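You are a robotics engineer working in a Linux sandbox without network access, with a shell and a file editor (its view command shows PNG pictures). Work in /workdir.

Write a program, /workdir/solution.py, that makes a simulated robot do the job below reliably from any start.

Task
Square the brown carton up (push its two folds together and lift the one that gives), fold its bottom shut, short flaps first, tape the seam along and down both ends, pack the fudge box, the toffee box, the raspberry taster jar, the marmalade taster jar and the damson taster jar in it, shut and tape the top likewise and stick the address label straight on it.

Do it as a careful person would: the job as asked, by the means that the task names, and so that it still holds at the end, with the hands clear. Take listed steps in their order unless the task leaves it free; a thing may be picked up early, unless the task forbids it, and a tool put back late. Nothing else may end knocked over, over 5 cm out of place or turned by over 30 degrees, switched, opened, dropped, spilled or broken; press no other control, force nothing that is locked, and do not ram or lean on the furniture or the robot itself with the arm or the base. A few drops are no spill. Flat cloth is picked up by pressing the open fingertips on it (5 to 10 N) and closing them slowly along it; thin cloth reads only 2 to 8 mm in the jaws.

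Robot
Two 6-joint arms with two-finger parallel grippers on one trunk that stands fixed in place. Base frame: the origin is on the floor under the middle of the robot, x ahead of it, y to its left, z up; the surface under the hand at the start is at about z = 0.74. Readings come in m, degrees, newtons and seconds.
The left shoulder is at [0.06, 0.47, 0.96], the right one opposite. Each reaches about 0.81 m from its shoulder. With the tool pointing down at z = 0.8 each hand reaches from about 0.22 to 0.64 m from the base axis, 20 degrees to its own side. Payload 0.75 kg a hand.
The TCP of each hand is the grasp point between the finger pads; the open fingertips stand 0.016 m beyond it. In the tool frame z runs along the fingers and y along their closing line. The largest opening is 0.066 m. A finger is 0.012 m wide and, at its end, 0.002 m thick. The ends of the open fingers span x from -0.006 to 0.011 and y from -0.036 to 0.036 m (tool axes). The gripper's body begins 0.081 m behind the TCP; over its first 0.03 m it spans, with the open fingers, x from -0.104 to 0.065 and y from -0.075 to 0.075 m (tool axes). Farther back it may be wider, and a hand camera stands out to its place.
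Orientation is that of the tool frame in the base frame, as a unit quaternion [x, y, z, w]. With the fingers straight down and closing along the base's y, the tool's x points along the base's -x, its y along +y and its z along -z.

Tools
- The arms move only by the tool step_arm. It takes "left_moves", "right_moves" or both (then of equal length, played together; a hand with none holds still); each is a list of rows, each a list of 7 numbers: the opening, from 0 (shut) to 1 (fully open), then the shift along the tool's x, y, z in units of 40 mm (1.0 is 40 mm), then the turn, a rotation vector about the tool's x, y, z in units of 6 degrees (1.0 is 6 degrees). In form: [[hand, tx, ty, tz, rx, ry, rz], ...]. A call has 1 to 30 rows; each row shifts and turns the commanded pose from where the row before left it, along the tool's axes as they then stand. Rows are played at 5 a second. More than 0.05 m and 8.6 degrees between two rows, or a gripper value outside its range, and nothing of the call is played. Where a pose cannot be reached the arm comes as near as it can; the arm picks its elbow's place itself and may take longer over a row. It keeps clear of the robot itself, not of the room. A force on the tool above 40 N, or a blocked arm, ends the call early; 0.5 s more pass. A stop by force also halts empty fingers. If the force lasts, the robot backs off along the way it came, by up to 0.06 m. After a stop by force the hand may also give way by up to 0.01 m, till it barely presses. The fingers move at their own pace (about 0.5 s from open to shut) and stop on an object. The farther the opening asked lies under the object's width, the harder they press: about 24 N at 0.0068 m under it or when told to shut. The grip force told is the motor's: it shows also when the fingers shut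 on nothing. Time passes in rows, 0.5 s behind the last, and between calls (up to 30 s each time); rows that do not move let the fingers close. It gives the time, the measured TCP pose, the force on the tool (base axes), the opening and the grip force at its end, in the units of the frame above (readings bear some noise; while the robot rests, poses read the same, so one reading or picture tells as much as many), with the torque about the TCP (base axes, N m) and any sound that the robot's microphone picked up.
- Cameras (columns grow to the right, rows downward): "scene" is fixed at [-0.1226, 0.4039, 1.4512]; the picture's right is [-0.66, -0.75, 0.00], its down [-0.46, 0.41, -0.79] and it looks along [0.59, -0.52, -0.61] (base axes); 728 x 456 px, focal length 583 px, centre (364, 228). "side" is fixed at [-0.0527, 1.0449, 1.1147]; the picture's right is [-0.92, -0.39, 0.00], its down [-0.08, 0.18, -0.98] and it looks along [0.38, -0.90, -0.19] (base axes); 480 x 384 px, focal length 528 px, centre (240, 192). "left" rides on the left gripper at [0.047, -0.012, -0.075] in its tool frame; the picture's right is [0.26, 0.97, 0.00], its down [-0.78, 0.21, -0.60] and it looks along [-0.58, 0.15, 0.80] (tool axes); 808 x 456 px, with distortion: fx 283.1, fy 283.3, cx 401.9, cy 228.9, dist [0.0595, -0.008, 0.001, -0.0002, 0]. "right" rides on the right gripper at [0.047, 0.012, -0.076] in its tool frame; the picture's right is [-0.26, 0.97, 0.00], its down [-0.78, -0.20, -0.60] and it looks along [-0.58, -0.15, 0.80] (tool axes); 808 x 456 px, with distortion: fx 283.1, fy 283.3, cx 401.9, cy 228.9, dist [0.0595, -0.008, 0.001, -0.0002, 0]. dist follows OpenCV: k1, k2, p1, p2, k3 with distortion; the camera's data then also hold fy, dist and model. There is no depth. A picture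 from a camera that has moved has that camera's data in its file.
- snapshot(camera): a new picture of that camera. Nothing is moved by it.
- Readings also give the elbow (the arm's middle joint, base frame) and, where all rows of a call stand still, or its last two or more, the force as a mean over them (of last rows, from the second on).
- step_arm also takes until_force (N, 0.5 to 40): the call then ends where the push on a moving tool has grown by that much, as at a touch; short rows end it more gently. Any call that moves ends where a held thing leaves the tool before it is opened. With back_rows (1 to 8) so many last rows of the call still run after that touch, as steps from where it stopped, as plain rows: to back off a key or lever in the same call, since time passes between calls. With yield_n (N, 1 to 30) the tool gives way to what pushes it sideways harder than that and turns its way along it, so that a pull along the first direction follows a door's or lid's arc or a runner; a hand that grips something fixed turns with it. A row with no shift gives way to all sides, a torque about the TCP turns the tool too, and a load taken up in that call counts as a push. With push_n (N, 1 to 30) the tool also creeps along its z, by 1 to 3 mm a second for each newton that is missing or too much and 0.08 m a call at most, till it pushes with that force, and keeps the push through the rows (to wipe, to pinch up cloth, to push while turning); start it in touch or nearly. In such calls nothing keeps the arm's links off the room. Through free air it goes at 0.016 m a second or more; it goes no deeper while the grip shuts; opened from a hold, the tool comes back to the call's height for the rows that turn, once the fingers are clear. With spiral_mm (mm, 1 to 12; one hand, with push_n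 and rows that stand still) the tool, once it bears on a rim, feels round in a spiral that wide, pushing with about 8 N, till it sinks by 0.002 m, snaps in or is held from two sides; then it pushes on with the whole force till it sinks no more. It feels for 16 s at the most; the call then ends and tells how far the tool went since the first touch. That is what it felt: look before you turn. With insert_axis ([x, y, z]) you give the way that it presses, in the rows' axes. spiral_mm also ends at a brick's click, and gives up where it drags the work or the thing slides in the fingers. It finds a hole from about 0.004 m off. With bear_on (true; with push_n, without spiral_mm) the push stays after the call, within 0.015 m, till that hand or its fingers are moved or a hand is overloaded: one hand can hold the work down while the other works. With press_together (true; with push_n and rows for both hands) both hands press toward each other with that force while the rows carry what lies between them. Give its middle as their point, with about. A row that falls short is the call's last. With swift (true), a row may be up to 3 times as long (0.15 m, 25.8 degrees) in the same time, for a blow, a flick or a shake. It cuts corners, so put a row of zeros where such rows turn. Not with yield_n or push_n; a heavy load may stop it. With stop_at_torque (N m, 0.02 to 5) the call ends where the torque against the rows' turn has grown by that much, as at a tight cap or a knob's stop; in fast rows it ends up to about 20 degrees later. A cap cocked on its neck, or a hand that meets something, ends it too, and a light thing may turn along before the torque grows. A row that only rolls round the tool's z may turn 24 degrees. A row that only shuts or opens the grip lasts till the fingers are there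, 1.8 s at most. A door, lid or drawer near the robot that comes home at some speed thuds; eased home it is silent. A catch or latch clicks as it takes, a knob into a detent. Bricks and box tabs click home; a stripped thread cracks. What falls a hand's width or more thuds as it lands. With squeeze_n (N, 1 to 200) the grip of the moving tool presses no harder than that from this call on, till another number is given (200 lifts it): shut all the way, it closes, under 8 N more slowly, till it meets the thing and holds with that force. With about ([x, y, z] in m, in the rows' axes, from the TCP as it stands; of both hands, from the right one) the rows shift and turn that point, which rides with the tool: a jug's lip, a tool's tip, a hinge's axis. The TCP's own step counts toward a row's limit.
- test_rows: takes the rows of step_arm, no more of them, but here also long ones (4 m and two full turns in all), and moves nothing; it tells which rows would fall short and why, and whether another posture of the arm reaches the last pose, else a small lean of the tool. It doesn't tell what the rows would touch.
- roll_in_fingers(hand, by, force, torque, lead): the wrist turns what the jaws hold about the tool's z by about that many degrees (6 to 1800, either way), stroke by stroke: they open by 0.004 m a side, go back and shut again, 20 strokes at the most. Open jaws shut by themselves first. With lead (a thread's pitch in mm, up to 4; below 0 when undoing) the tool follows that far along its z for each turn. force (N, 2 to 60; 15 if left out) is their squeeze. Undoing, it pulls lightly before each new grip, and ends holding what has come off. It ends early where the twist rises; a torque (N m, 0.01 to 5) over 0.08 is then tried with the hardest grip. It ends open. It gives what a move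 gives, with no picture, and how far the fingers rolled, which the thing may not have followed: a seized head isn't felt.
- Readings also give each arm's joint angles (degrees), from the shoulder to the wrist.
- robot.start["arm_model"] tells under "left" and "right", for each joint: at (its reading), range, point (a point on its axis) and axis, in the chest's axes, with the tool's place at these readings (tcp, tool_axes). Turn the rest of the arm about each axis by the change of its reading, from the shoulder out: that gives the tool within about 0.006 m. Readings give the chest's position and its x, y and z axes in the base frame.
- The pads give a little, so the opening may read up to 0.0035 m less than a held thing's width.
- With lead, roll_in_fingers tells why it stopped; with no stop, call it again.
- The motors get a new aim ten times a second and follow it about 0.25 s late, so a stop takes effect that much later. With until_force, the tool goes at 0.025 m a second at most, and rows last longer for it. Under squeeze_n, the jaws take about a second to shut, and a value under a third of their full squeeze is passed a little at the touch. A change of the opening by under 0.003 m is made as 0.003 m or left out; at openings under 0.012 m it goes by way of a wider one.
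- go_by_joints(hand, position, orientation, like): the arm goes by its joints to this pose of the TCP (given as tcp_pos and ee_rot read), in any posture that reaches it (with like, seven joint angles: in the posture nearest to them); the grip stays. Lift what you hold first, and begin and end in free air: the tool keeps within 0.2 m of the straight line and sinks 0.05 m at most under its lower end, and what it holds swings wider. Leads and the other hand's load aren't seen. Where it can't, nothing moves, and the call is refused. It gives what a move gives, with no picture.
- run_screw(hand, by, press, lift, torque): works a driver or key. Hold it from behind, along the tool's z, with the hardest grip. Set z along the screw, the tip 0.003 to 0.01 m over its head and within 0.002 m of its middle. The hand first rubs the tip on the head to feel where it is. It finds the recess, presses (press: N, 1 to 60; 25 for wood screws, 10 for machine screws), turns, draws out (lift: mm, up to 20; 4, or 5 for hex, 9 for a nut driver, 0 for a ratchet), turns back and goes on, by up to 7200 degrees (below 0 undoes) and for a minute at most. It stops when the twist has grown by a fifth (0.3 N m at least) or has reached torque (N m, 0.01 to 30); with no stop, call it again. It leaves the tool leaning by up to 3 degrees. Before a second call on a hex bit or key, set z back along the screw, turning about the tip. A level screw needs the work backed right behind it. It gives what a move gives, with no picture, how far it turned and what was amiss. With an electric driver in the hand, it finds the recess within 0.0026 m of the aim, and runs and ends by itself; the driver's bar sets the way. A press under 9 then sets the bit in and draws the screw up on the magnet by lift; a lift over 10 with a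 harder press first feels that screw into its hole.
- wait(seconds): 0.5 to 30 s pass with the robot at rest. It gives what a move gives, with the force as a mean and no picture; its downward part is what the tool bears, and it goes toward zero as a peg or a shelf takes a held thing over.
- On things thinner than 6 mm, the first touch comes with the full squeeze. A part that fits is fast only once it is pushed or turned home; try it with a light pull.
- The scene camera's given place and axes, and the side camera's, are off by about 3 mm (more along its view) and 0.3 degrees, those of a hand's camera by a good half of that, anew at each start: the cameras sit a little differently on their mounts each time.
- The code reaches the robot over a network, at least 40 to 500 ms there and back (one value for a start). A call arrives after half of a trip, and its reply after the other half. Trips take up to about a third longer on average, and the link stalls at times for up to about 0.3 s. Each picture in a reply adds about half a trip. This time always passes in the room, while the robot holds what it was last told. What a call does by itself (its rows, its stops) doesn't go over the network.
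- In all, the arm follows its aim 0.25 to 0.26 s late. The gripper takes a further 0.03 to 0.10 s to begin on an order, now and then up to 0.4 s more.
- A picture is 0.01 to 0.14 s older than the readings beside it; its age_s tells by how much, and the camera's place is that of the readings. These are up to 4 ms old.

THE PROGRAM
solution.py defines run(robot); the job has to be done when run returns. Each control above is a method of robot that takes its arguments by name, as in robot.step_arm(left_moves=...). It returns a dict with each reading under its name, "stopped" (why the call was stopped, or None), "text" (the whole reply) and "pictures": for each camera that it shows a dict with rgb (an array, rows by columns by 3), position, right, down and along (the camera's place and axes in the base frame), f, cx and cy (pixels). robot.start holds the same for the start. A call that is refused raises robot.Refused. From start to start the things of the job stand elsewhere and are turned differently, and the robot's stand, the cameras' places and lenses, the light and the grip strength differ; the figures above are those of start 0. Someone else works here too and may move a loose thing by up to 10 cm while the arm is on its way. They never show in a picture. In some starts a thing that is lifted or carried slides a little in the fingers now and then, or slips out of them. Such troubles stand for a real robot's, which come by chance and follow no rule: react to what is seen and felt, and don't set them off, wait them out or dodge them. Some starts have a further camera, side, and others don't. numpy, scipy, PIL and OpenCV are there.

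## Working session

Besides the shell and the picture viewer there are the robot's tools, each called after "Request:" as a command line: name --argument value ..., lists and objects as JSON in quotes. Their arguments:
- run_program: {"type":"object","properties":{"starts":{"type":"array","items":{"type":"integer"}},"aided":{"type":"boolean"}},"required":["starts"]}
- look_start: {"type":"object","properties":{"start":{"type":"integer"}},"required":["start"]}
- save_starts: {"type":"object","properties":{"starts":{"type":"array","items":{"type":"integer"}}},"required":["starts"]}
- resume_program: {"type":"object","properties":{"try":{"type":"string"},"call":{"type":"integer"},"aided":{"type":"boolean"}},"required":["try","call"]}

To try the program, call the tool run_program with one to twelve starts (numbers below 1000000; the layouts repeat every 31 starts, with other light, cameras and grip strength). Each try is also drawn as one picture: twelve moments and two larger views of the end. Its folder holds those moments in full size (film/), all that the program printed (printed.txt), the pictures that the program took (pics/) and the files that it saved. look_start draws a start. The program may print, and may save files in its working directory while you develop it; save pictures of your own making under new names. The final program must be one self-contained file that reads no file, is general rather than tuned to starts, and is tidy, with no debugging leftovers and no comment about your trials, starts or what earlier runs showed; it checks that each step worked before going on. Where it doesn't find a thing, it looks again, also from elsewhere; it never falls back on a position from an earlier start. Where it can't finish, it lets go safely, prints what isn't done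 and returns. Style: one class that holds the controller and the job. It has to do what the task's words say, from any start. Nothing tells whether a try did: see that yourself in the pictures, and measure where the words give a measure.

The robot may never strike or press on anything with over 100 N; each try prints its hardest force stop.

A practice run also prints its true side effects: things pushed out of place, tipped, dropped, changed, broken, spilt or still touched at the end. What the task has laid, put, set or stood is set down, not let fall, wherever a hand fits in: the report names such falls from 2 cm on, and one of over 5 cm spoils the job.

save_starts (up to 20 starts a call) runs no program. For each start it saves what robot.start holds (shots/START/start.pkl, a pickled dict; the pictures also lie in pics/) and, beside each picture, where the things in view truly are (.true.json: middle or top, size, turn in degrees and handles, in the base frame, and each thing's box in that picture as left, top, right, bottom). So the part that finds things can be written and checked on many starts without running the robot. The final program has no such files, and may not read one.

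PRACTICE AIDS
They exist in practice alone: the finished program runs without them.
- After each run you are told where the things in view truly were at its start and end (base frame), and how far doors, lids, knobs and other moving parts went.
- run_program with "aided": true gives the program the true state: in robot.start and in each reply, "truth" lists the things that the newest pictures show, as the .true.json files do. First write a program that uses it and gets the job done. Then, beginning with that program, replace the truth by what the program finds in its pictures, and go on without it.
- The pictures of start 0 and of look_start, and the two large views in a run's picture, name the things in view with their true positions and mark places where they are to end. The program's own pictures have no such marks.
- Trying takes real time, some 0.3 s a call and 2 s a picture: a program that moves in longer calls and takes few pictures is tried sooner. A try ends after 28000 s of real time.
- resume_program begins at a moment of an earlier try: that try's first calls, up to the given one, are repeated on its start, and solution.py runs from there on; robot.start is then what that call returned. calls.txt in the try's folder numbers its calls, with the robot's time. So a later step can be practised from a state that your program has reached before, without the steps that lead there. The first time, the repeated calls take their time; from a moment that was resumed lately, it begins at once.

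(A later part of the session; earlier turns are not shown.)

Request:
run_program --starts '[138,151,110,111,114,115,116,119,122,123]' --aided true

```text
start 138: the program ran to its end; ended at 1416 s after 986 calls; force stops 1, the hardest at 40 N; side effects: none; picture: runs/078_start138/film.png
truly, at the start (base frame, m): brown carton middle [0.467, -0.093, 0.742], turned -91.0 degrees; fudge box middle [0.694, -0.166, 0.754], turned 70.0 degrees; brown carton inside top [0.423, -0.092, 0.818], turned -91.0 degrees; toffee box middle [0.642, -0.285, 0.757], turned 157.0 degrees; raspberry taster jar middle [0.322, 0.182, 0.761], turned 172.0 degrees; marmalade taster jar middle [0.349, 0.082, 0.761], turned -84.0 degrees; damson taster jar middle [0.497, 0.165, 0.761], turned -164.0 degrees; address label middle [0.6, 0.072, 0.815], turned -77.0 degrees; brown carton left bottom flap middle [0.383, -0.062, 0.748], turned to 0.0 degrees (shut 90.0, open 0.0); brown carton front bottom flap middle [0.379, -0.092, 0.742], turned to 0.0 degrees (shut 90.0, open 0.0); brown carton left wall middle [0.468, -0.063, 0.748], turned to 2.0 degrees (shut 90.0, open 0.0); label feeder middle [0.625, 0.077, 0.777], turned -77.0 degrees; brown carton left top flap middle [0.553, -0.064, 0.748], turned to 0.0 degrees (shut 90.0, open 0.0); brown carton front top flap middle [0.556, -0.094, 0.742], turned to 0.0 degrees (shut 90.0, open 0.0); brown carton back bottom flap middle [0.376, -0.241, 0.751], turned to 0.0 degrees (shut 90.0, open 0.0); teal t-shirt middle [0.609, 0.361, 0.775], its own corners (two of the hem, then the upper outer ends) [[0.634, 0.301, 0.741], [0.586, 0.351, 0.741], [0.62, 0.467, 0.741], [0.648, 0.385, 0.741]], the middle of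 its top edge [0.631, 0.377, 0.817], 17% lying open
truly, at the end (base frame, m): brown carton middle [0.411, -0.03, 0.792], turned -40.0 degrees; fudge box middle [0.421, -0.128, 0.761], turned 52.0 degrees; brown carton inside top [0.361, -0.089, 0.748], turned -40.0 degrees; toffee box middle [0.318, -0.037, 0.764], turned -130.0 degrees; raspberry taster jar middle [0.354, -0.082, 0.766], turned -109.0 degrees; marmalade taster jar middle [0.343, -0.137, 0.766], turned 6.0 degrees; damson taster jar middle [0.4, -0.065, 0.766], turned 141.0 degrees; address label middle [0.386, -0.06, 0.845], turned -130.0 degrees; red tape gun middle [0.463, -0.422, 0.769], turned 12.0 degrees; brown carton right top flap middle [0.415, -0.136, 0.839], turned to 90.0 degrees (shut 90.0, open 0.0); brown carton back top flap middle [0.341, -0.122, 0.843], turned to 90.2 degrees (shut 90.0, open 0.0); brown carton back wall middle [0.316, -0.151, 0.792], turned to 92.4 degrees (shut 90.0, open 0.0); brown carton right wall middle [0.445, -0.16, 0.792], turned to 87.6 degrees (shut 90.0, open 0.0); teal t-shirt middle [0.609, 0.361, 0.775], its own corners (two of the hem, then the upper outer ends) [[0.634, 0.301, 0.741], [0.586, 0.351, 0.741], [0.62, 0.467, 0.741], [0.648, 0.385, 0.741]], the middle of its top edge [0.631, 0.377, 0.817], 17% lying open; brown carton front top flap middle [0.386, -0.059, 0.843], turned to 90.3 degrees (shut 90.0, open 0.0); brown carton left top flap middle [0.312, -0.045, 0.839], turned to 90.0 degrees (shut 90.0, open 0.0)
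truly, parts that move: brown carton left bottom flap turns from 90 (shut) to 0 (open) degrees: 0 at the start, 0 to 137.3 on the way, 89.7 at the end; brown carton front bottom flap turns from 90 (shut) to 0 (open) degrees: 0 at the start, -1.5 to 90.3 on the way, 90 at the end; brown carton left wall turns from 90 (shut) to 0 (open) degrees: 2 at the start, 2 to 135 on the way, 87.6 at the end; brown carton left top flap turns from 90 (shut) to 0 (open) degrees: 0 at the start, -0.1 to 135.8 on the way, 90 at the end; brown carton front top flap turns from 90 (shut) to 0 (open) degrees: 0 at the start, -93.5 to 90.3 on the way, 90.3 at the end; brown carton back bottom flap turns from 90 (shut) to 0 (open) degrees: 0 at the start, -1.5 to 90.3 on the way, 90 at the end; brown carton back wall turns from 90 (shut) to 0 (open) degrees: 178 at the start, 45 to 178 on the way, 92.4 at the end; brown carton right bottom flap turns from 90 (shut) to 0 (open) degrees: -0 at the start, -0 to 138.6 on the way, 89.7 at the end
Mishap: stopped in row 1 (left hand): the force on the tool passed its limit at 40 N (the readings are from after the stop); the commanded pose is now the measured one.
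done 11

start 151: the program ran to its end; ended at 1423 s after 889 calls; force stops 0; side effects: none; picture: runs/078_start151/film.png
truly, at the start (base frame, m): brown carton middle [0.326, -0.117, 0.742], turned -106.0 degrees; fudge box middle [0.552, -0.199, 0.754], turned -88.0 degrees; brown carton inside top [0.283, -0.105, 0.818], turned -106.0 degrees; toffee box middle [0.593, -0.299, 0.757], turned 91.0 degrees; raspberry taster jar middle [0.342, 0.103, 0.761], turned -155.0 degrees; marmalade taster jar middle [0.504, -0.027, 0.761], turned 48.0 degrees; damson taster jar middle [0.421, 0.128, 0.761], turned -72.0 degrees; address label middle [0.622, -0.056, 0.815], turned -77.0 degrees; brown carton back top flap middle [0.37, -0.285, 0.751], turned to 0.0 degrees (shut 90.0, open 0.0); brown carton back wall middle [0.285, -0.261, 0.751], turned to 178.0 degrees (shut 90.0, open 0.0); brown carton front top flap middle [0.411, -0.141, 0.742], turned to 0.0 degrees (shut 90.0, open 0.0); brown carton left top flap middle [0.416, -0.111, 0.748], turned to 0.0 degrees (shut 90.0, open 0.0); brown carton back bottom flap middle [0.199, -0.237, 0.751], turned to 0.0 degrees (shut 90.0, open 0.0); brown carton left wall middle [0.334, -0.088, 0.748], turned to 2.0 degrees (shut 90.0, open 0.0); brown carton left bottom flap middle [0.252, -0.065, 0.748], turned to 0.0 degrees (shut 90.0, open 0.0); brown carton front bottom flap middle [0.24, -0.093, 0.742], turned to 0.0 degrees (shut 90.0, open 0.0)
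truly, at the end (base frame, m): brown carton middle [0.385, -0.061, 0.792], turned -37.0 degrees; fudge box middle [0.4, -0.153, 0.761], turned -124.0 degrees; brown carton inside top [0.339, -0.122, 0.748], turned -37.0 degrees; toffee box middle [0.293, -0.073, 0.764], turned 52.0 degrees; raspberry taster jar middle [0.333, -0.116, 0.766], turned -71.0 degrees; marmalade taster jar middle [0.381, -0.091, 0.766], turned 87.0 degrees; damson taster jar middle [0.327, -0.166, 0.766], turned 44.0 degrees; address label middle [0.363, -0.094, 0.845], turned -126.0 degrees; brown carton right top flap middle [0.396, -0.166, 0.839], turned to 89.9 degrees (shut 90.0, open 0.0); brown carton back top flap middle [0.321, -0.157, 0.843], turned to 90.0 degrees (shut 90.0, open 0.0); red tape gun middle [0.407, -0.552, 0.769], turned 13.0 degrees; brown carton back wall middle [0.299, -0.188, 0.792], turned to 92.5 degrees (shut 90.0, open 0.0); brown carton right wall middle [0.428, -0.188, 0.792], turned to 87.5 degrees (shut 90.0, open 0.0); brown carton front top flap middle [0.362, -0.091, 0.843], turned to 90.2 degrees (shut 90.0, open 0.0); teal t-shirt middle [0.559, 0.26, 0.774], its own corners (two of the hem, then the upper outer ends) [[0.584, 0.201, 0.741], [0.536, 0.251, 0.741], [0.57, 0.367, 0.741], [0.598, 0.285, 0.741]], the middle of its top edge [0.581, 0.277, 0.816], 17% lying open; brown carton left top flap middle [0.288, -0.082, 0.839], turned to 89.9 degrees (shut 90.0, open 0.0)
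truly, parts that move: brown carton back top flap turns from 90 (shut) to 0 (open) degrees: 0 at the start, -86.9 to 90.3 on the way, 90 at the end; brown carton back wall turns from 90 (shut) to 0 (open) degrees: 178 at the start, 45 to 178 on the way, 92.5 at the end; brown carton front top flap turns from 90 (shut) to 0 (open) degrees: 0 at the start, -89.2 to 90.3 on the way, 90.2 at the end; brown carton left top flap turns from 90 (shut) to 0 (open) degrees: 0 at the start, 0 to 136.6 on the way, 89.9 at the end; brown carton back bottom flap turns from 90 (shut) to 0 (open) degrees: 0 at the start, -1.5 to 90.3 on the way, 90 at the end; brown carton left wall turns from 90 (shut) to 0 (open) degrees: 2 at the start, 2 to 135 on the way, 87.5 at the end; brown carton left bottom flap turns from 90 (shut) to 0 (open) degrees: 0 at the start, 0 to 138.9 on the way, 89.7 at the end; brown carton front bottom flap turns from 90 (shut) to 0 (open) degrees: 0 at the start, -1.8 to 90.3 on the way, 90 at the end
done 11

start 110: the program ran to its end; ended at 1642 s after 959 calls; force stops 1, the hardest at 40 N; side effects: none; picture: runs/078_start110/film.png
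truly, at the start (base frame, m): brown carton middle [0.31, 0.014, 0.742], turned -76.0 degrees; fudge box middle [0.565, -0.099, 0.754], turned -116.0 degrees; brown carton inside top [0.267, 0.003, 0.818], turned -76.0 degrees; toffee box middle [0.559, -0.194, 0.757], turned 10.0 degrees; raspberry taster jar middle [0.366, 0.203, 0.761], turned -12.0 degrees; marmalade taster jar middle [0.487, 0.097, 0.761], turned -6.0 degrees; damson taster jar middle [0.497, 0.005, 0.761], turned 1.0 degrees; address label middle [0.581, 0.156, 0.815], turned -84.0 degrees; brown carton back wall middle [0.345, -0.132, 0.751], turned to 178.0 degrees (shut 90.0, open 0.0); brown carton back top flap middle [0.432, -0.111, 0.751], turned to 0.0 degrees (shut 90.0, open 0.0); brown carton right top flap middle [0.435, -0.142, 0.744], turned to -0.0 degrees (shut 90.0, open 0.0); brown carton back bottom flap middle [0.259, -0.153, 0.751], turned to 0.0 degrees (shut 90.0, open 0.0); brown carton left top flap middle [0.386, 0.063, 0.748], turned to 0.0 degrees (shut 90.0, open 0.0); red tape gun middle [0.45, -0.344, 0.769], turned 11.0 degrees; brown carton front top flap middle [0.397, 0.034, 0.742], turned to 0.0 degrees (shut 90.0, open 0.0); brown carton left wall middle [0.303, 0.043, 0.748], turned to 2.0 degrees (shut 90.0, open 0.0)
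truly, at the end (base frame, m): brown carton middle [0.418, -0.032, 0.792], turned -39.0 degrees; fudge box middle [0.434, -0.127, 0.761], turned -129.0 degrees; brown carton inside top [0.369, -0.091, 0.748], turned -39.0 degrees; toffee box middle [0.324, -0.038, 0.764], turned 53.0 degrees; raspberry taster jar middle [0.352, -0.134, 0.765], turned 99.0 degrees; marmalade taster jar middle [0.368, -0.086, 0.765], turned -164.0 degrees; damson taster jar middle [0.411, -0.064, 0.766], turned -172.0 degrees; address label middle [0.581, 0.156, 0.815], turned -84.0 degrees; brown carton right top flap middle [0.424, -0.137, 0.839], turned to 89.9 degrees (shut 90.0, open 0.0); brown carton back top flap middle [0.35, -0.125, 0.843], turned to 90.1 degrees (shut 90.0, open 0.0); brown carton right wall middle [0.455, -0.16, 0.792], turned to 87.6 degrees (shut 90.0, open 0.0); brown carton front top flap middle [0.394, -0.061, 0.843], turned to 90.2 degrees (shut 90.0, open 0.0); brown carton back wall middle [0.326, -0.155, 0.792], turned to 92.4 degrees (shut 90.0, open 0.0); brown carton left top flap middle [0.319, -0.049, 0.839], turned to 89.9 degrees (shut 90.0, open 0.0); red tape gun middle [0.375, -0.385, 0.789], turned -19.0 degrees; brown carton back bottom flap middle [0.35, -0.125, 0.742], turned to 90.0 degrees (shut 90.0, open 0.0)
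truly, parts that move: brown carton back wall turns from 90 (shut) to 0 (open) degrees: 178 at the start, 45 to 178 on the way, 92.4 at the end; brown carton back top flap turns from 90 (shut) to 0 (open) degrees: 0 at the start, -91.7 to 90.3 on the way, 90.1 at the end; brown carton right top flap turns from 90 (shut) to 0 (open) degrees: -0 at the start, -0 to 131.4 on the way, 89.9 at the end; brown carton back bottom flap turns from 90 (shut) to 0 (open) degrees: 0 at the start, -0.2 to 90.3 on the way, 90 at the end; brown carton left top flap turns from 90 (shut) to 0 (open) degrees: 0 at the start, 0 to 136.7 on the way, 89.9 at the end; brown carton front top flap turns from 90 (shut) to 0 (open) degrees: 0 at the start, -94.6 to 90.3 on the way, 90.2 at the end; brown carton left wall turns from 90 (shut) to 0 (open) degrees: 2 at the start, 2 to 135 on the way, 87.6 at the end; brown carton left bottom flap turns from 90 (shut) to 0 (open) degrees: 0 at the start, 0 to 139.3 on the way, 89.7 at the end
Mishap: stopped in row 3 (right hand): the force on the tool passed its limit at 40 N (the readings are from after the stop); the commanded pose is now the measured one.
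Mishap: stopped in row 9 (right hand): the held thing left the tool; the commanded pose is now the measured one.
failed 8 stretch 1 Mishap('the tape gun is nowhere to be seen')

start 111: the program ran to its end; ended at 1543 s after 937 calls; force stops 0; side effects: none; picture: runs/078_start111/film.png
truly, at the start (base frame, m): brown carton middle [0.405, -0.102, 0.742], turned -82.0 degrees; fudge box middle [0.629, -0.069, 0.754], turned -178.0 degrees; brown carton inside top [0.361, -0.108, 0.818], turned -82.0 degrees; toffee box middle [0.615, -0.263, 0.757], turned -129.0 degrees; raspberry taster jar middle [0.335, 0.195, 0.761], turned -85.0 degrees; marmalade taster jar middle [0.382, 0.09, 0.761], turned 139.0 degrees; damson taster jar middle [0.484, 0.102, 0.761], turned -126.0 degrees; address label middle [0.644, 0.112, 0.815], turned -71.0 degrees; brown carton left bottom flap middle [0.317, -0.084, 0.748], turned to 0.0 degrees (shut 90.0, open 0.0); brown carton front bottom flap middle [0.317, -0.114, 0.742], turned to 0.0 degrees (shut 90.0, open 0.0); brown carton left wall middle [0.401, -0.072, 0.748], turned to 2.0 degrees (shut 90.0, open 0.0); brown carton back bottom flap middle [0.338, -0.263, 0.751], turned to 0.0 degrees (shut 90.0, open 0.0); brown carton back wall middle [0.426, -0.251, 0.751], turned to 178.0 degrees (shut 90.0, open 0.0); brown carton left top flap middle [0.485, -0.06, 0.748], turned to 0.0 degrees (shut 90.0, open 0.0); brown carton front top flap middle [0.493, -0.09, 0.742], turned to 0.0 degrees (shut 90.0, open 0.0); brown carton back top flap middle [0.514, -0.238, 0.751], turned to 0.0 degrees (shut 90.0, open 0.0)
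truly, at the end (base frame, m): brown carton middle [0.412, -0.044, 0.792], turned -42.0 degrees; fudge box middle [0.421, -0.142, 0.761], turned -131.0 degrees; brown carton inside top [0.361, -0.102, 0.748], turned -42.0 degrees; toffee box middle [0.32, -0.047, 0.764], turned -131.0 degrees; raspberry taster jar middle [0.355, -0.094, 0.766], turned -6.0 degrees; marmalade taster jar middle [0.345, -0.144, 0.766], turned -116.0 degrees; damson taster jar middle [0.403, -0.074, 0.766], turned -45.0 degrees; address label middle [0.387, -0.075, 0.845], turned -132.0 degrees; red tape gun middle [0.418, -0.444, 0.769], turned 12.0 degrees; brown carton right top flap middle [0.414, -0.15, 0.839], turned to 90.0 degrees (shut 90.0, open 0.0); brown carton back top flap middle [0.34, -0.135, 0.843], turned to 90.2 degrees (shut 90.0, open 0.0); brown carton back wall middle [0.315, -0.163, 0.792], turned to 92.4 degrees (shut 90.0, open 0.0); brown carton right wall middle [0.444, -0.175, 0.792], turned to 87.6 degrees (shut 90.0, open 0.0); teal t-shirt middle [0.609, 0.361, 0.775], its own corners (two of the hem, then the upper outer ends) [[0.634, 0.301, 0.741], [0.586, 0.351, 0.741], [0.62, 0.467, 0.741], [0.648, 0.385, 0.741]], the middle of its top edge [0.631, 0.377, 0.817], 17% lying open; brown carton front top flap middle [0.387, -0.073, 0.843], turned to 90.3 degrees (shut 90.0, open 0.0); brown carton left top flap middle [0.313, -0.057, 0.839], turned to 90.0 degrees (shut 90.0, open 0.0)
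truly, parts that move: brown carton left bottom flap turns from 90 (shut) to 0 (open) degrees: 0 at the start, 0 to 138.7 on the way, 89.7 at the end; brown carton front bottom flap turns from 90 (shut) to 0 (open) degrees: 0 at the start, -0.8 to 90.4 on the way, 90 at the end; brown carton left wall turns from 90 (shut) to 0 (open) degrees: 2 at the start, 2 to 135 on the way, 87.6 at the end; brown carton back bottom flap turns from 90 (shut) to 0 (open) degrees: 0 at the start, 0 to 90.3 on the way, 90 at the end; brown carton back wall turns from 90 (shut) to 0 (open) degrees: 178 at the start, 45 to 178 on the way, 92.4 at the end; brown carton left top flap turns from 90 (shut) to 0 (open) degrees: 0 at the start, 0 to 137.8 on the way, 90 at the end; brown carton front top flap turns from 90 (shut) to 0 (open) degrees: 0 at the start, -92.5 to 90.3 on the way, 90.3 at the end; brown carton back top flap turns from 90 (shut) to 0 (open) degrees: 0 at the start, -90.6 to 90.4 on the way, 90.2 at the end
done 11

start 114: the program ran to its end; ended at 1558 s after 927 calls; force stops 0; side effects: none; picture: runs/078_start114/film.png
truly, at the start (base frame, m): brown carton middle [0.378, -0.029, 0.742], turned -77.0 degrees; fudge box middle [0.624, -0.06, 0.754], turned -24.0 degrees; brown carton inside top [0.334, -0.039, 0.818], turned -77.0 degrees; toffee box middle [0.611, -0.2, 0.757], turned 176.0 degrees; raspberry taster jar middle [0.392, 0.179, 0.761], turned -157.0 degrees; marmalade taster jar middle [0.432, 0.281, 0.761], turned -142.0 degrees; damson taster jar middle [0.584, 0.042, 0.761], turned 73.0 degrees; address label middle [0.599, 0.213, 0.815], turned -70.0 degrees; brown carton back bottom flap middle [0.326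, -0.195, 0.751], turned to 0.0 degrees (shut 90.0, open 0.0); brown carton back wall middle [0.412, -0.174, 0.751], turned to 178.0 degrees (shut 90.0, open 0.0); brown carton front bottom flap middle [0.291, -0.049, 0.742], turned to 0.0 degrees (shut 90.0, open 0.0); brown carton left bottom flap middle [0.288, -0.019, 0.748], turned to 0.0 degrees (shut 90.0, open 0.0); brown carton left wall middle [0.371, 0.001, 0.748], turned to 2.0 degrees (shut 90.0, open 0.0); brown carton right bottom flap middle [0.336, -0.223, 0.744], turned to -0.0 degrees (shut 90.0, open 0.0); brown carton back top flap middle [0.499, -0.154, 0.751], turned to 0.0 degrees (shut 90.0, open 0.0); brown carton left top flap middle [0.454, 0.02, 0.748], turned to 0.0 degrees (shut 90.0, open 0.0)
truly, at the end (base frame, m): brown carton middle [0.419, -0.033, 0.792], turned -41.0 degrees; fudge box middle [0.426, -0.129, 0.761], turned 50.0 degrees; brown carton inside top [0.369, -0.091, 0.748], turned -41.0 degrees; toffee box middle [0.328, -0.036, 0.764], turned -129.0 degrees; raspberry taster jar middle [0.365, -0.086, 0.764], turned -75.0 degrees; marmalade taster jar middle [0.352, -0.136, 0.766], turned -34.0 degrees; damson taster jar middle [0.413, -0.068, 0.767], turned 152.0 degrees; address label middle [0.393, -0.064, 0.845], turned -130.0 degrees; red tape gun middle [0.465, -0.349, 0.769], turned 8.0 degrees; brown carton right top flap middle [0.422, -0.139, 0.839], turned to 90.0 degrees (shut 90.0, open 0.0); brown carton back top flap middle [0.348, -0.124, 0.843], turned to 90.3 degrees (shut 90.0, open 0.0); brown carton back wall middle [0.323, -0.153, 0.792], turned to 92.4 degrees (shut 90.0, open 0.0); brown carton right wall middle [0.451, -0.163, 0.792], turned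 to 87.6 degrees (shut 90.0, open 0.0); teal t-shirt middle [0.609, 0.411, 0.775], its own corners (two of the hem, then the upper outer ends) [[0.634, 0.351, 0.741], [0.586, 0.401, 0.741], [0.62, 0.517, 0.741], [0.648, 0.435, 0.741]], the middle of its top edge [0.631, 0.427, 0.817], 17% lying open; brown carton front top flap middle [0.394, -0.062, 0.843], turned to 90.3 degrees (shut 90.0, open 0.0); brown carton left top flap middle [0.32, -0.047, 0.839], turned to 90.0 degrees (shut 90.0, open 0.0)
truly, parts that move: brown carton back bottom flap turns from 90 (shut) to 0 (open) degrees: 0 at the start, -0.1 to 90.4 on the way, 90 at the end; brown carton back wall turns from 90 (shut) to 0 (open) degrees: 178 at the start, 45 to 178 on the way, 92.4 at the end; brown carton front bottom flap turns from 90 (shut) to 0 (open) degrees: 0 at the start, -0.1 to 90.3 on the way, 90 at the end; brown carton left bottom flap turns from 90 (shut) to 0 (open) degrees: 0 at the start, 0 to 136.1 on the way, 89.7 at the end; brown carton left wall turns from 90 (shut) to 0 (open) degrees: 2 at the start, 2 to 135 on the way, 87.6 at the end; brown carton right bottom flap turns from 90 (shut) to 0 (open) degrees: -0 at the start, -0 to 132.5 on the way, 89.7 at the end; brown carton back top flap turns from 90 (shut) to 0 (open) degrees: 0 at the start, -93.2 to 90.3 on the way, 90.3 at the end; brown carton left top flap turns from 90 (shut) to 0 (open) degrees: 0 at the start, 0 to 133.5 on the way, 90 at the end
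done 11

start 115: the program ran to its end; ended at 1467 s after 907 calls; force stops 0; side effects: none; picture: runs/078_start115/film.png
truly, at the start (base frame, m): brown carton middle [0.379, -0.063, 0.742], turned -80.0 degrees; fudge box middle [0.6, -0.177, 0.754], turned 14.0 degrees; brown carton inside top [0.335, -0.07, 0.818], turned -80.0 degrees; toffee box middle [0.615, -0.301, 0.757], turned -125.0 degrees; raspberry taster jar middle [0.576, -0.002, 0.761], turned 96.0 degrees; marmalade taster jar middle [0.458, 0.099, 0.761], turned 16.0 degrees; damson taster jar middle [0.286, 0.16, 0.761], turned -86.0 degrees; address label middle [0.561, 0.149, 0.815], turned -68.0 degrees; label feeder middle [0.586, 0.159, 0.777], turned -68.0 degrees; brown carton left wall middle [0.374, -0.033, 0.748], turned to 2.0 degrees (shut 90.0, open 0.0); brown carton left top flap middle [0.458, -0.018, 0.748], turned to 0.0 degrees (shut 90.0, open 0.0); brown carton back bottom flap middle [0.318, -0.226, 0.751], turned to 0.0 degrees (shut 90.0, open 0.0); brown carton left bottom flap middle [0.29, -0.048, 0.748], turned to 0.0 degrees (shut 90.0, open 0.0); brown carton back wall middle [0.405, -0.21, 0.751], turned to 178.0 degrees (shut 90.0, open 0.0); brown carton front top flap middle [0.467, -0.047, 0.742], turned to 0.0 degrees (shut 90.0, open 0.0); brown carton right bottom flap middle [0.327, -0.255, 0.744], turned to -0.0 degrees (shut 90.0, open 0.0)
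truly, at the end (base frame, m): brown carton middle [0.414, -0.034, 0.792], turned -41.0 degrees; fudge box middle [0.422, -0.124, 0.761], turned 47.0 degrees; brown carton inside top [0.363, -0.091, 0.748], turned -41.0 degrees; toffee box middle [0.318, -0.032, 0.764], turned -129.0 degrees; raspberry taster jar middle [0.408, -0.067, 0.767], turned -10.0 degrees; marmalade taster jar middle [0.346, -0.135, 0.766], turned -176.0 degrees; damson taster jar middle [0.362, -0.088, 0.764], turned 36.0 degrees; address label middle [0.395, -0.066, 0.845], turned -130.0 degrees; red tape gun middle [0.444, -0.45, 0.769], turned 11.0 degrees; brown carton right top flap middle [0.416, -0.14, 0.839], turned to 90.0 degrees (shut 90.0, open 0.0); brown carton back top flap middle [0.343, -0.125, 0.843], turned to 90.1 degrees (shut 90.0, open 0.0); brown carton right wall middle [0.446, -0.164, 0.792], turned to 87.5 degrees (shut 90.0, open 0.0); brown carton back wall middle [0.317, -0.153, 0.792], turned to 92.5 degrees (shut 90.0, open 0.0); brown carton front top flap middle [0.389, -0.063, 0.843], turned to 90.3 degrees (shut 90.0, open 0.0); teal t-shirt middle [0.609, 0.361, 0.775], its own corners (two of the hem, then the upper outer ends) [[0.634, 0.301, 0.741], [0.586, 0.351, 0.741], [0.62, 0.467, 0.741], [0.648, 0.385, 0.741]], the middle of its top edge [0.631, 0.377, 0.817], 17% lying open; brown carton left top flap middle [0.315, -0.047, 0.839], turned to 90.0 degrees (shut 90.0, open 0.0)
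truly, parts that move: brown carton left wall turns from 90 (shut) to 0 (open) degrees: 2 at the start, 2 to 135 on the way, 87.5 at the end; brown carton left top flap turns from 90 (shut) to 0 (open) degrees: 0 at the start, 0 to 134.1 on the way, 90 at the end; brown carton back bottom flap turns from 90 (shut) to 0 (open) degrees: 0 at the start, -0.8 to 90.3 on the way, 90 at the end; brown carton left bottom flap turns from 90 (shut) to 0 (open) degrees: 0 at the start, 0 to 137.3 on the way, 89.7 at the end; brown carton back wall turns from 90 (shut) to 0 (open) degrees: 178 at the start, 45 to 178 on the way, 92.5 at the end; brown carton front top flap turns from 90 (shut) to 0 (open) degrees: 0 at the start, -94.9 to 90.3 on the way, 90.3 at the end; brown carton right bottom flap turns from 90 (shut) to 0 (open) degrees: -0 at the start, -0 to 135.1 on the way, 89.7 at the end; brown carton right wall turns from 90 (shut) to 0 (open) degrees: 2 at the start, 2 to 135 on the way, 87.5 at the end
done 11

start 116: the program ran to its end; ended at 1672 s after 919 calls; force stops 0; side effects: none; picture: runs/078_start116/film.png
truly, at the start (base frame, m): brown carton middle [0.382, -0.067, 0.742], turned -91.0 degrees; fudge box middle [0.616, -0.068, 0.754], turned -36.0 degrees; brown carton inside top [0.338, -0.066, 0.818], turned -91.0 degrees; toffee box middle [0.628, -0.293, 0.757], turned -180.0 degrees; raspberry taster jar middle [0.318, 0.104, 0.761], turned 39.0 degrees; marmalade taster jar middle [0.575, 0.192, 0.761], turned -130.0 degrees; damson taster jar middle [0.42, 0.086, 0.761], turned 60.0 degrees; address label middle [0.607, 0.071, 0.815], turned -80.0 degrees; brown carton back wall middle [0.38, -0.217,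 0.751], turned to 178.0 degrees (shut 90.0, open 0.0); brown carton back top flap middle [0.468, -0.219, 0.751], turned to 0.0 degrees (shut 90.0, open 0.0); brown carton back bottom flap middle [0.291, -0.215, 0.751], turned to 0.0 degrees (shut 90.0, open 0.0); brown carton left wall middle [0.383, -0.037, 0.748], turned to 2.0 degrees (shut 90.0, open 0.0); brown carton front top flap middle [0.471, -0.069, 0.742], turned to 0.0 degrees (shut 90.0, open 0.0); brown carton front bottom flap middle [0.294, -0.065, 0.742], turned to 0.0 degrees (shut 90.0, open 0.0); brown carton left top flap middle [0.468, -0.039, 0.748], turned to 0.0 degrees (shut 90.0, open 0.0); brown carton left bottom flap middle [0.298, -0.035, 0.748], turned to 0.0 degrees (shut 90.0, open 0.0)
truly, at the end (base frame, m): brown carton middle [0.408, -0.037, 0.792], turned -41.0 degrees; fudge box middle [0.417, -0.133, 0.761], turned 51.0 degrees; brown carton inside top [0.357, -0.095, 0.748], turned -41.0 degrees; toffee box middle [0.315, -0.046, 0.764], turned -139.0 degrees; raspberry taster jar middle [0.342, -0.138, 0.766], turned 148.0 degrees; marmalade taster jar middle [0.4, -0.071, 0.766], turned -51.0 degrees; damson taster jar middle [0.351, -0.089, 0.766], turned 138.0 degrees; address label middle [0.386, -0.068, 0.846], turned -130.0 degrees; brown carton right top flap middle [0.411, -0.143, 0.839], turned to 90.0 degrees (shut 90.0, open 0.0); brown carton back top flap middle [0.337, -0.128, 0.843], turned to 90.1 degrees (shut 90.0, open 0.0); red tape gun middle [0.485, -0.448, 0.769], turned 11.0 degrees; brown carton back wall middle [0.312, -0.157, 0.792], turned to 92.4 degrees (shut 90.0, open 0.0); brown carton right wall middle [0.44, -0.167, 0.792], turned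 to 87.6 degrees (shut 90.0, open 0.0); teal t-shirt middle [0.609, 0.361, 0.775], its own corners (two of the hem, then the upper outer ends) [[0.634, 0.301, 0.741], [0.586, 0.351, 0.741], [0.62, 0.467, 0.741], [0.648, 0.385, 0.741]], the middle of its top edge [0.631, 0.377, 0.817], 17% lying open; brown carton front top flap middle [0.383, -0.066, 0.843], turned to 90.3 degrees (shut 90.0, open 0.0); brown carton left top flap middle [0.309, -0.051, 0.839], turned to 90.0 degrees (shut 90.0, open 0.0)
truly, parts that move: brown carton back wall turns from 90 (shut) to 0 (open) degrees: 178 at the start, 45 to 178 on the way, 92.4 at the end; brown carton back top flap turns from 90 (shut) to 0 (open) degrees: 0 at the start, -91.7 to 90.3 on the way, 90.1 at the end; brown carton back bottom flap turns from 90 (shut) to 0 (open) degrees: 0 at the start, -1.5 to 90.3 on the way, 90 at the end; brown carton left wall turns from 90 (shut) to 0 (open) degrees: 2 at the start, 2 to 135 on the way, 87.6 at the end; brown carton front top flap turns from 90 (shut) to 0 (open) degrees: 0 at the start, -95 to 90.4 on the way, 90.3 at the end; brown carton front bottom flap turns from 90 (shut) to 0 (open) degrees: 0 at the start, -1.5 to 90.3 on the way, 90 at the end; brown carton left top flap turns from 90 (shut) to 0 (open) degrees: 0 at the start, 0 to 133.4 on the way, 90 at the end; brown carton left bottom flap turns from 90 (shut) to 0 (open) degrees: 0 at the start, 0 to 138.4 on the way, 89.7 at the end
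Mishap: the carton did not open.
done 11

start 119: the program ran to its end; ended at 1361 s after 882 calls; force stops 0; side effects: none; picture: runs/078_start119/film.png
truly, at the start (base frame, m): brown carton middle [0.42, -0.105, 0.742], turned -89.0 degrees; fudge box middle [0.449, 0.098, 0.754], turned 74.0 degrees; brown carton inside top [0.376, -0.106, 0.818], turned -89.0 degrees; toffee box middle [0.599, -0.3, 0.757], turned 107.0 degrees; raspberry taster jar middle [0.28, 0.095, 0.761], turned 161.0 degrees; marmalade taster jar middle [0.281, 0.177, 0.761], turned -12.0 degrees; damson taster jar middle [0.408, 0.224, 0.761], turned 49.0 degrees; address label middle [0.586, 0.106, 0.815], turned -82.0 degrees; brown carton left bottom flap middle [0.335, -0.076, 0.748], turned to 0.0 degrees (shut 90.0, open 0.0); brown carton front bottom flap middle [0.331, -0.107, 0.742], turned to 0.0 degrees (shut 90.0, open 0.0); brown carton back bottom flap middle [0.334, -0.256, 0.751], turned to 0.0 degrees (shut 90.0, open 0.0); brown carton left wall middle [0.42, -0.075, 0.748], turned to 2.0 degrees (shut 90.0, open 0.0); brown carton back wall middle [0.423, -0.255, 0.751], turned to 178.0 degrees (shut 90.0, open 0.0); brown carton left top flap middle [0.505, -0.074, 0.748], turned to 0.0 degrees (shut 90.0, open 0.0); brown carton front top flap middle [0.509, -0.104, 0.742], turned to 0.0 degrees (shut 90.0, open 0.0); label feeder middle [0.612, 0.11, 0.777], turned -82.0 degrees
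truly, at the end (base frame, m): brown carton middle [0.417, -0.034, 0.792], turned -40.0 degrees; fudge box middle [0.429, -0.126, 0.761], turned -128.0 degrees; brown carton inside top [0.368, -0.093, 0.748], turned -40.0 degrees; toffee box middle [0.325, -0.038, 0.764], turned -128.0 degrees; raspberry taster jar middle [0.364, -0.088, 0.764], turned -115.0 degrees; marmalade taster jar middle [0.411, -0.068, 0.767], turned 113.0 degrees; damson taster jar middle [0.353, -0.139, 0.766], turned 156.0 degrees; address label middle [0.393, -0.064, 0.845], turned -129.0 degrees; red tape gun middle [0.451, -0.435, 0.769], turned 12.0 degrees; brown carton right top flap middle [0.422, -0.14, 0.839], turned to 90.0 degrees (shut 90.0, open 0.0); brown carton back top flap middle [0.348, -0.126, 0.843], turned to 90.1 degrees (shut 90.0, open 0.0); brown carton back wall middle [0.324, -0.156, 0.792], turned to 92.4 degrees (shut 90.0, open 0.0); brown carton right wall middle [0.453, -0.163, 0.792], turned to 87.6 degrees (shut 90.0, open 0.0); teal t-shirt middle [0.609, 0.361, 0.775], its own corners (two of the hem, then the upper outer ends) [[0.634, 0.301, 0.741], [0.586, 0.351, 0.741], [0.62, 0.467, 0.741], [0.648, 0.385, 0.741]], the middle of its top edge [0.631, 0.377, 0.817], 17% lying open; brown carton front top flap middle [0.393, -0.063, 0.843], turned to 90.3 degrees (shut 90.0, open 0.0); brown carton left top flap middle [0.318, -0.05, 0.839], turned to 90.0 degrees (shut 90.0, open 0.0)
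truly, parts that move: brown carton left bottom flap turns from 90 (shut) to 0 (open) degrees: 0 at the start, 0 to 138.8 on the way, 89.7 at the end; brown carton front bottom flap turns from 90 (shut) to 0 (open) degrees: 0 at the start, -0.4 to 90.3 on the way, 90 at the end; brown carton back bottom flap turns from 90 (shut) to 0 (open) degrees: 0 at the start, 0 to 90.3 on the way, 90 at the end; brown carton left wall turns from 90 (shut) to 0 (open) degrees: 2 at the start, 2 to 135 on the way, 87.6 at the end; brown carton back wall turns from 90 (shut) to 0 (open) degrees: 178 at the start, 45 to 178 on the way, 92.4 at the end; brown carton left top flap turns from 90 (shut) to 0 (open) degrees: 0 at the start, 0 to 137.9 on the way, 90 at the end; brown carton front top flap turns from 90 (shut) to 0 (open) degrees: 0 at the start, -96.4 to 90.3 on the way, 90.3 at the end; brown carton back top flap turns from 90 (shut) to 0 (open) degrees: 0 at the start, -95.5 to 90.3 on the way, 90.1 at the end
done 11

start 122: the program ran to its end; ended at 1700 s after 955 calls; force stops 2, the hardest at 40 N; side effects: parcel gun is still touched; picture: runs/078_start122/film.png
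truly, at the start (base frame, m): brown carton middle [0.37, -0.161, 0.742], turned -86.0 degrees; fudge box middle [0.649, -0.124, 0.754], turned -129.0 degrees; brown carton inside top [0.326, -0.164, 0.818], turned -86.0 degrees; toffee box middle [0.638, -0.302, 0.757], turned -175.0 degrees; raspberry taster jar middle [0.337, 0.133, 0.761], turned 63.0 degrees; marmalade taster jar middle [0.433, 0.071, 0.761], turned -90.0 degrees; damson taster jar middle [0.561, -0.084, 0.761], turned 20.0 degrees; address label middle [0.599, 0.073, 0.815], turned -82.0 degrees; brown carton back wall middle [0.381, -0.311, 0.751], turned to 178.0 degrees (shut 90.0, open 0.0); brown carton back top flap middle [0.47, -0.304, 0.751], turned to 0.0 degrees (shut 90.0, open 0.0); brown carton right wall middle [0.383, -0.341, 0.744], turned to 2.0 degrees (shut 90.0, open 0.0); brown carton back bottom flap middle [0.293, -0.317, 0.751], turned to 0.0 degrees (shut 90.0, open 0.0); brown carton right bottom flap middle [0.299, -0.347, 0.744], turned to -0.0 degrees (shut 90.0, open 0.0); brown carton left wall middle [0.368, -0.131, 0.748], turned to 2.0 degrees (shut 90.0, open 0.0); brown carton front top flap middle [0.459, -0.155, 0.742], turned to 0.0 degrees (shut 90.0, open 0.0); brown carton left top flap middle [0.453, -0.125, 0.748], turned to 0.0 degrees (shut 90.0, open 0.0)
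truly, at the end (base frame, m): brown carton middle [0.403, -0.029, 0.792], turned -40.0 degrees; fudge box middle [0.415, -0.125, 0.761], turned -130.0 degrees; brown carton inside top [0.354, -0.088, 0.748], turned -40.0 degrees; toffee box middle [0.307, -0.032, 0.764], turned -129.0 degrees; raspberry taster jar middle [0.336, -0.134, 0.766], turned 143.0 degrees; marmalade taster jar middle [0.35, -0.081, 0.766], turned -8.0 degrees; damson taster jar middle [0.399, -0.063, 0.767], turned 59.0 degrees; address label middle [0.599, 0.073, 0.815], turned -82.0 degrees; red tape gun middle [0.159, 0.052, 0.944], turned -45.0 degrees; brown carton front top flap middle [0.379, -0.058, 0.843], turned to 90.3 degrees (shut 90.0, open 0.0); brown carton left top flap middle [0.305, -0.045, 0.839], turned to 90.0 degrees (shut 90.0, open 0.0); brown carton back top flap middle [0.334, -0.122, 0.843], turned to 90.0 degrees (shut 90.0, open 0.0); brown carton right top flap middle [0.408, -0.135, 0.839], turned to 90.0 degrees (shut 90.0, open 0.0); brown carton left wall middle [0.274, -0.022, 0.792], turned to 87.4 degrees (shut 90.0, open 0.0); brown carton front bottom flap middle [0.379, -0.058, 0.742], turned to 90.0 degrees (shut 90.0, open 0.0); brown carton left bottom flap middle [0.305, -0.045, 0.745], turned to 89.7 degrees (shut 90.0, open 0.0)
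truly, parts that move: brown carton back wall turns from 90 (shut) to 0 (open) degrees: 178 at the start, 45 to 178 on the way, 92.4 at the end; brown carton back top flap turns from 90 (shut) to 0 (open) degrees: 0 at the start, -90.7 to 90.3 on the way, 90 at the end; brown carton right wall turns from 90 (shut) to 0 (open) degrees: 2 at the start, 2 to 135 on the way, 87.6 at the end; brown carton back bottom flap turns from 90 (shut) to 0 (open) degrees: 0 at the start, -1.5 to 90.3 on the way, 90 at the end; brown carton right bottom flap turns from 90 (shut) to 0 (open) degrees: -0 at the start, -0 to 132.8 on the way, 89.7 at the end; brown carton left wall turns from 90 (shut) to 0 (open) degrees: 2 at the start, 2 to 135 on the way, 87.4 at the end; brown carton front top flap turns from 90 (shut) to 0 (open) degrees: 0 at the start, -92.8 to 90.3 on the way, 90.3 at the end; brown carton left top flap turns from 90 (shut) to 0 (open) degrees: 0 at the start, 0 to 135.1 on the way, 90 at the end
Mishap: the flaps do not stand upright.
Mishap: stopped in row 3 (right hand): the force on the tool passed its limit at 40 N (the readings are from after the stop); the commanded pose is now the measured one.
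failed 8 stretch 1 Mishap('stopped in row 3 (right hand): the force on the tool passed its limit at 40 N (the readings are from after the stop); the commanded pose is now the measured one')

start 123: the program ran to its end; ended at 1644 s after 917 calls; force stops 0; side effects: none; picture: runs/078_start123/film.png
truly, at the start (base frame, m): brown carton middle [0.42, -0.065, 0.742], turned -90.0 degrees; fudge box middle [0.59, -0.058, 0.754], turned -83.0 degrees; brown carton inside top [0.375, -0.065, 0.818], turned -90.0 degrees; toffee box middle [0.594, -0.24, 0.757], turned -87.0 degrees; raspberry taster jar middle [0.314, 0.11, 0.761], turned 44.0 degrees; marmalade taster jar middle [0.38, 0.095, 0.761], turned -90.0 degrees; damson taster jar middle [0.447, 0.16, 0.761], turned 96.0 degrees; address label middle [0.63, 0.07, 0.815], turned -90.0 degrees; brown carton left bottom flap middle [0.335, -0.035, 0.748], turned to 0.0 degrees (shut 90.0, open 0.0); brown carton back bottom flap middle [0.331, -0.215, 0.751], turned to 0.0 degrees (shut 90.0, open 0.0); brown carton left wall middle [0.42, -0.035, 0.748], turned to 2.0 degrees (shut 90.0, open 0.0); brown carton right bottom flap middle [0.335, -0.245, 0.744], turned to -0.0 degrees (shut 90.0, open 0.0); brown carton front bottom flap middle [0.331, -0.065, 0.742], turned to 0.0 degrees (shut 90.0, open 0.0); brown carton back wall middle [0.42, -0.215, 0.751], turned to 178.0 degrees (shut 90.0, open 0.0); brown carton right wall middle [0.42, -0.245, 0.744], turned to 2.0 degrees (shut 90.0, open 0.0); brown carton left top flap middle [0.505, -0.035, 0.748], turned to 0.0 degrees (shut 90.0, open 0.0)
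truly, at the end (base frame, m): brown carton middle [0.415, -0.036, 0.792], turned -40.0 degrees; fudge box middle [0.424, -0.127, 0.761], turned -130.0 degrees; brown carton inside top [0.366, -0.095, 0.748], turned -40.0 degrees; toffee box middle [0.322, -0.043, 0.764], turned -135.0 degrees; raspberry taster jar middle [0.358, -0.087, 0.766], turned 151.0 degrees; marmalade taster jar middle [0.351, -0.136, 0.766], turned 21.0 degrees; damson taster jar middle [0.408, -0.065, 0.766], turned 164.0 degrees; address label middle [0.388, -0.069, 0.845], turned -130.0 degrees; red tape gun middle [0.43, -0.455, 0.769], turned 11.0 degrees; brown carton right top flap middle [0.42, -0.142, 0.839], turned to 90.0 degrees (shut 90.0, open 0.0); brown carton back top flap middle [0.346, -0.128, 0.843], turned to 90.1 degrees (shut 90.0, open 0.0); brown carton back wall middle [0.321, -0.157, 0.792], turned to 92.4 degrees (shut 90.0, open 0.0); brown carton right wall middle [0.45, -0.166, 0.792], turned to 87.6 degrees (shut 90.0, open 0.0); teal t-shirt middle [0.609, 0.361, 0.775], its own corners (two of the hem, then the upper outer ends) [[0.634, 0.301, 0.741], [0.586, 0.351, 0.741], [0.62, 0.467, 0.741], [0.648, 0.385, 0.741]], the middle of its top edge [0.631, 0.377, 0.817], 17% lying open; brown carton front top flap middle [0.391, -0.065, 0.843], turned to 90.3 degrees (shut 90.0, open 0.0); brown carton left top flap middle [0.317, -0.051, 0.839], turned to 90.0 degrees (shut 90.0, open 0.0)
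truly, parts that move: brown carton left bottom flap turns from 90 (shut) to 0 (open) degrees: 0 at the start, 0 to 138 on the way, 89.7 at the end; brown carton back bottom flap turns from 90 (shut) to 0 (open) degrees: 0 at the start, 0 to 90.3 on the way, 90 at the end; brown carton left wall turns from 90 (shut) to 0 (open) degrees: 2 at the start, 2 to 135 on the way, 87.6 at the end; brown carton right bottom flap turns from 90 (shut) to 0 (open) degrees: -0 at the start, -0 to 134.5 on the way, 89.7 at the end; brown carton front bottom flap turns from 90 (shut) to 0 (open) degrees: 0 at the start, -1.3 to 90.4 on the way, 90 at the end; brown carton back wall turns from 90 (shut) to 0 (open) degrees: 178 at the start, 45 to 178 on the way, 92.4 at the end; brown carton right wall turns from 90 (shut) to 0 (open) degrees: 2 at the start, 2 to 135 on the way, 87.6 at the end; brown carton left top flap turns from 90 (shut) to 0 (open) degrees: 0 at the start, 0 to 137.3 on the way, 90 at the end
done 11
```

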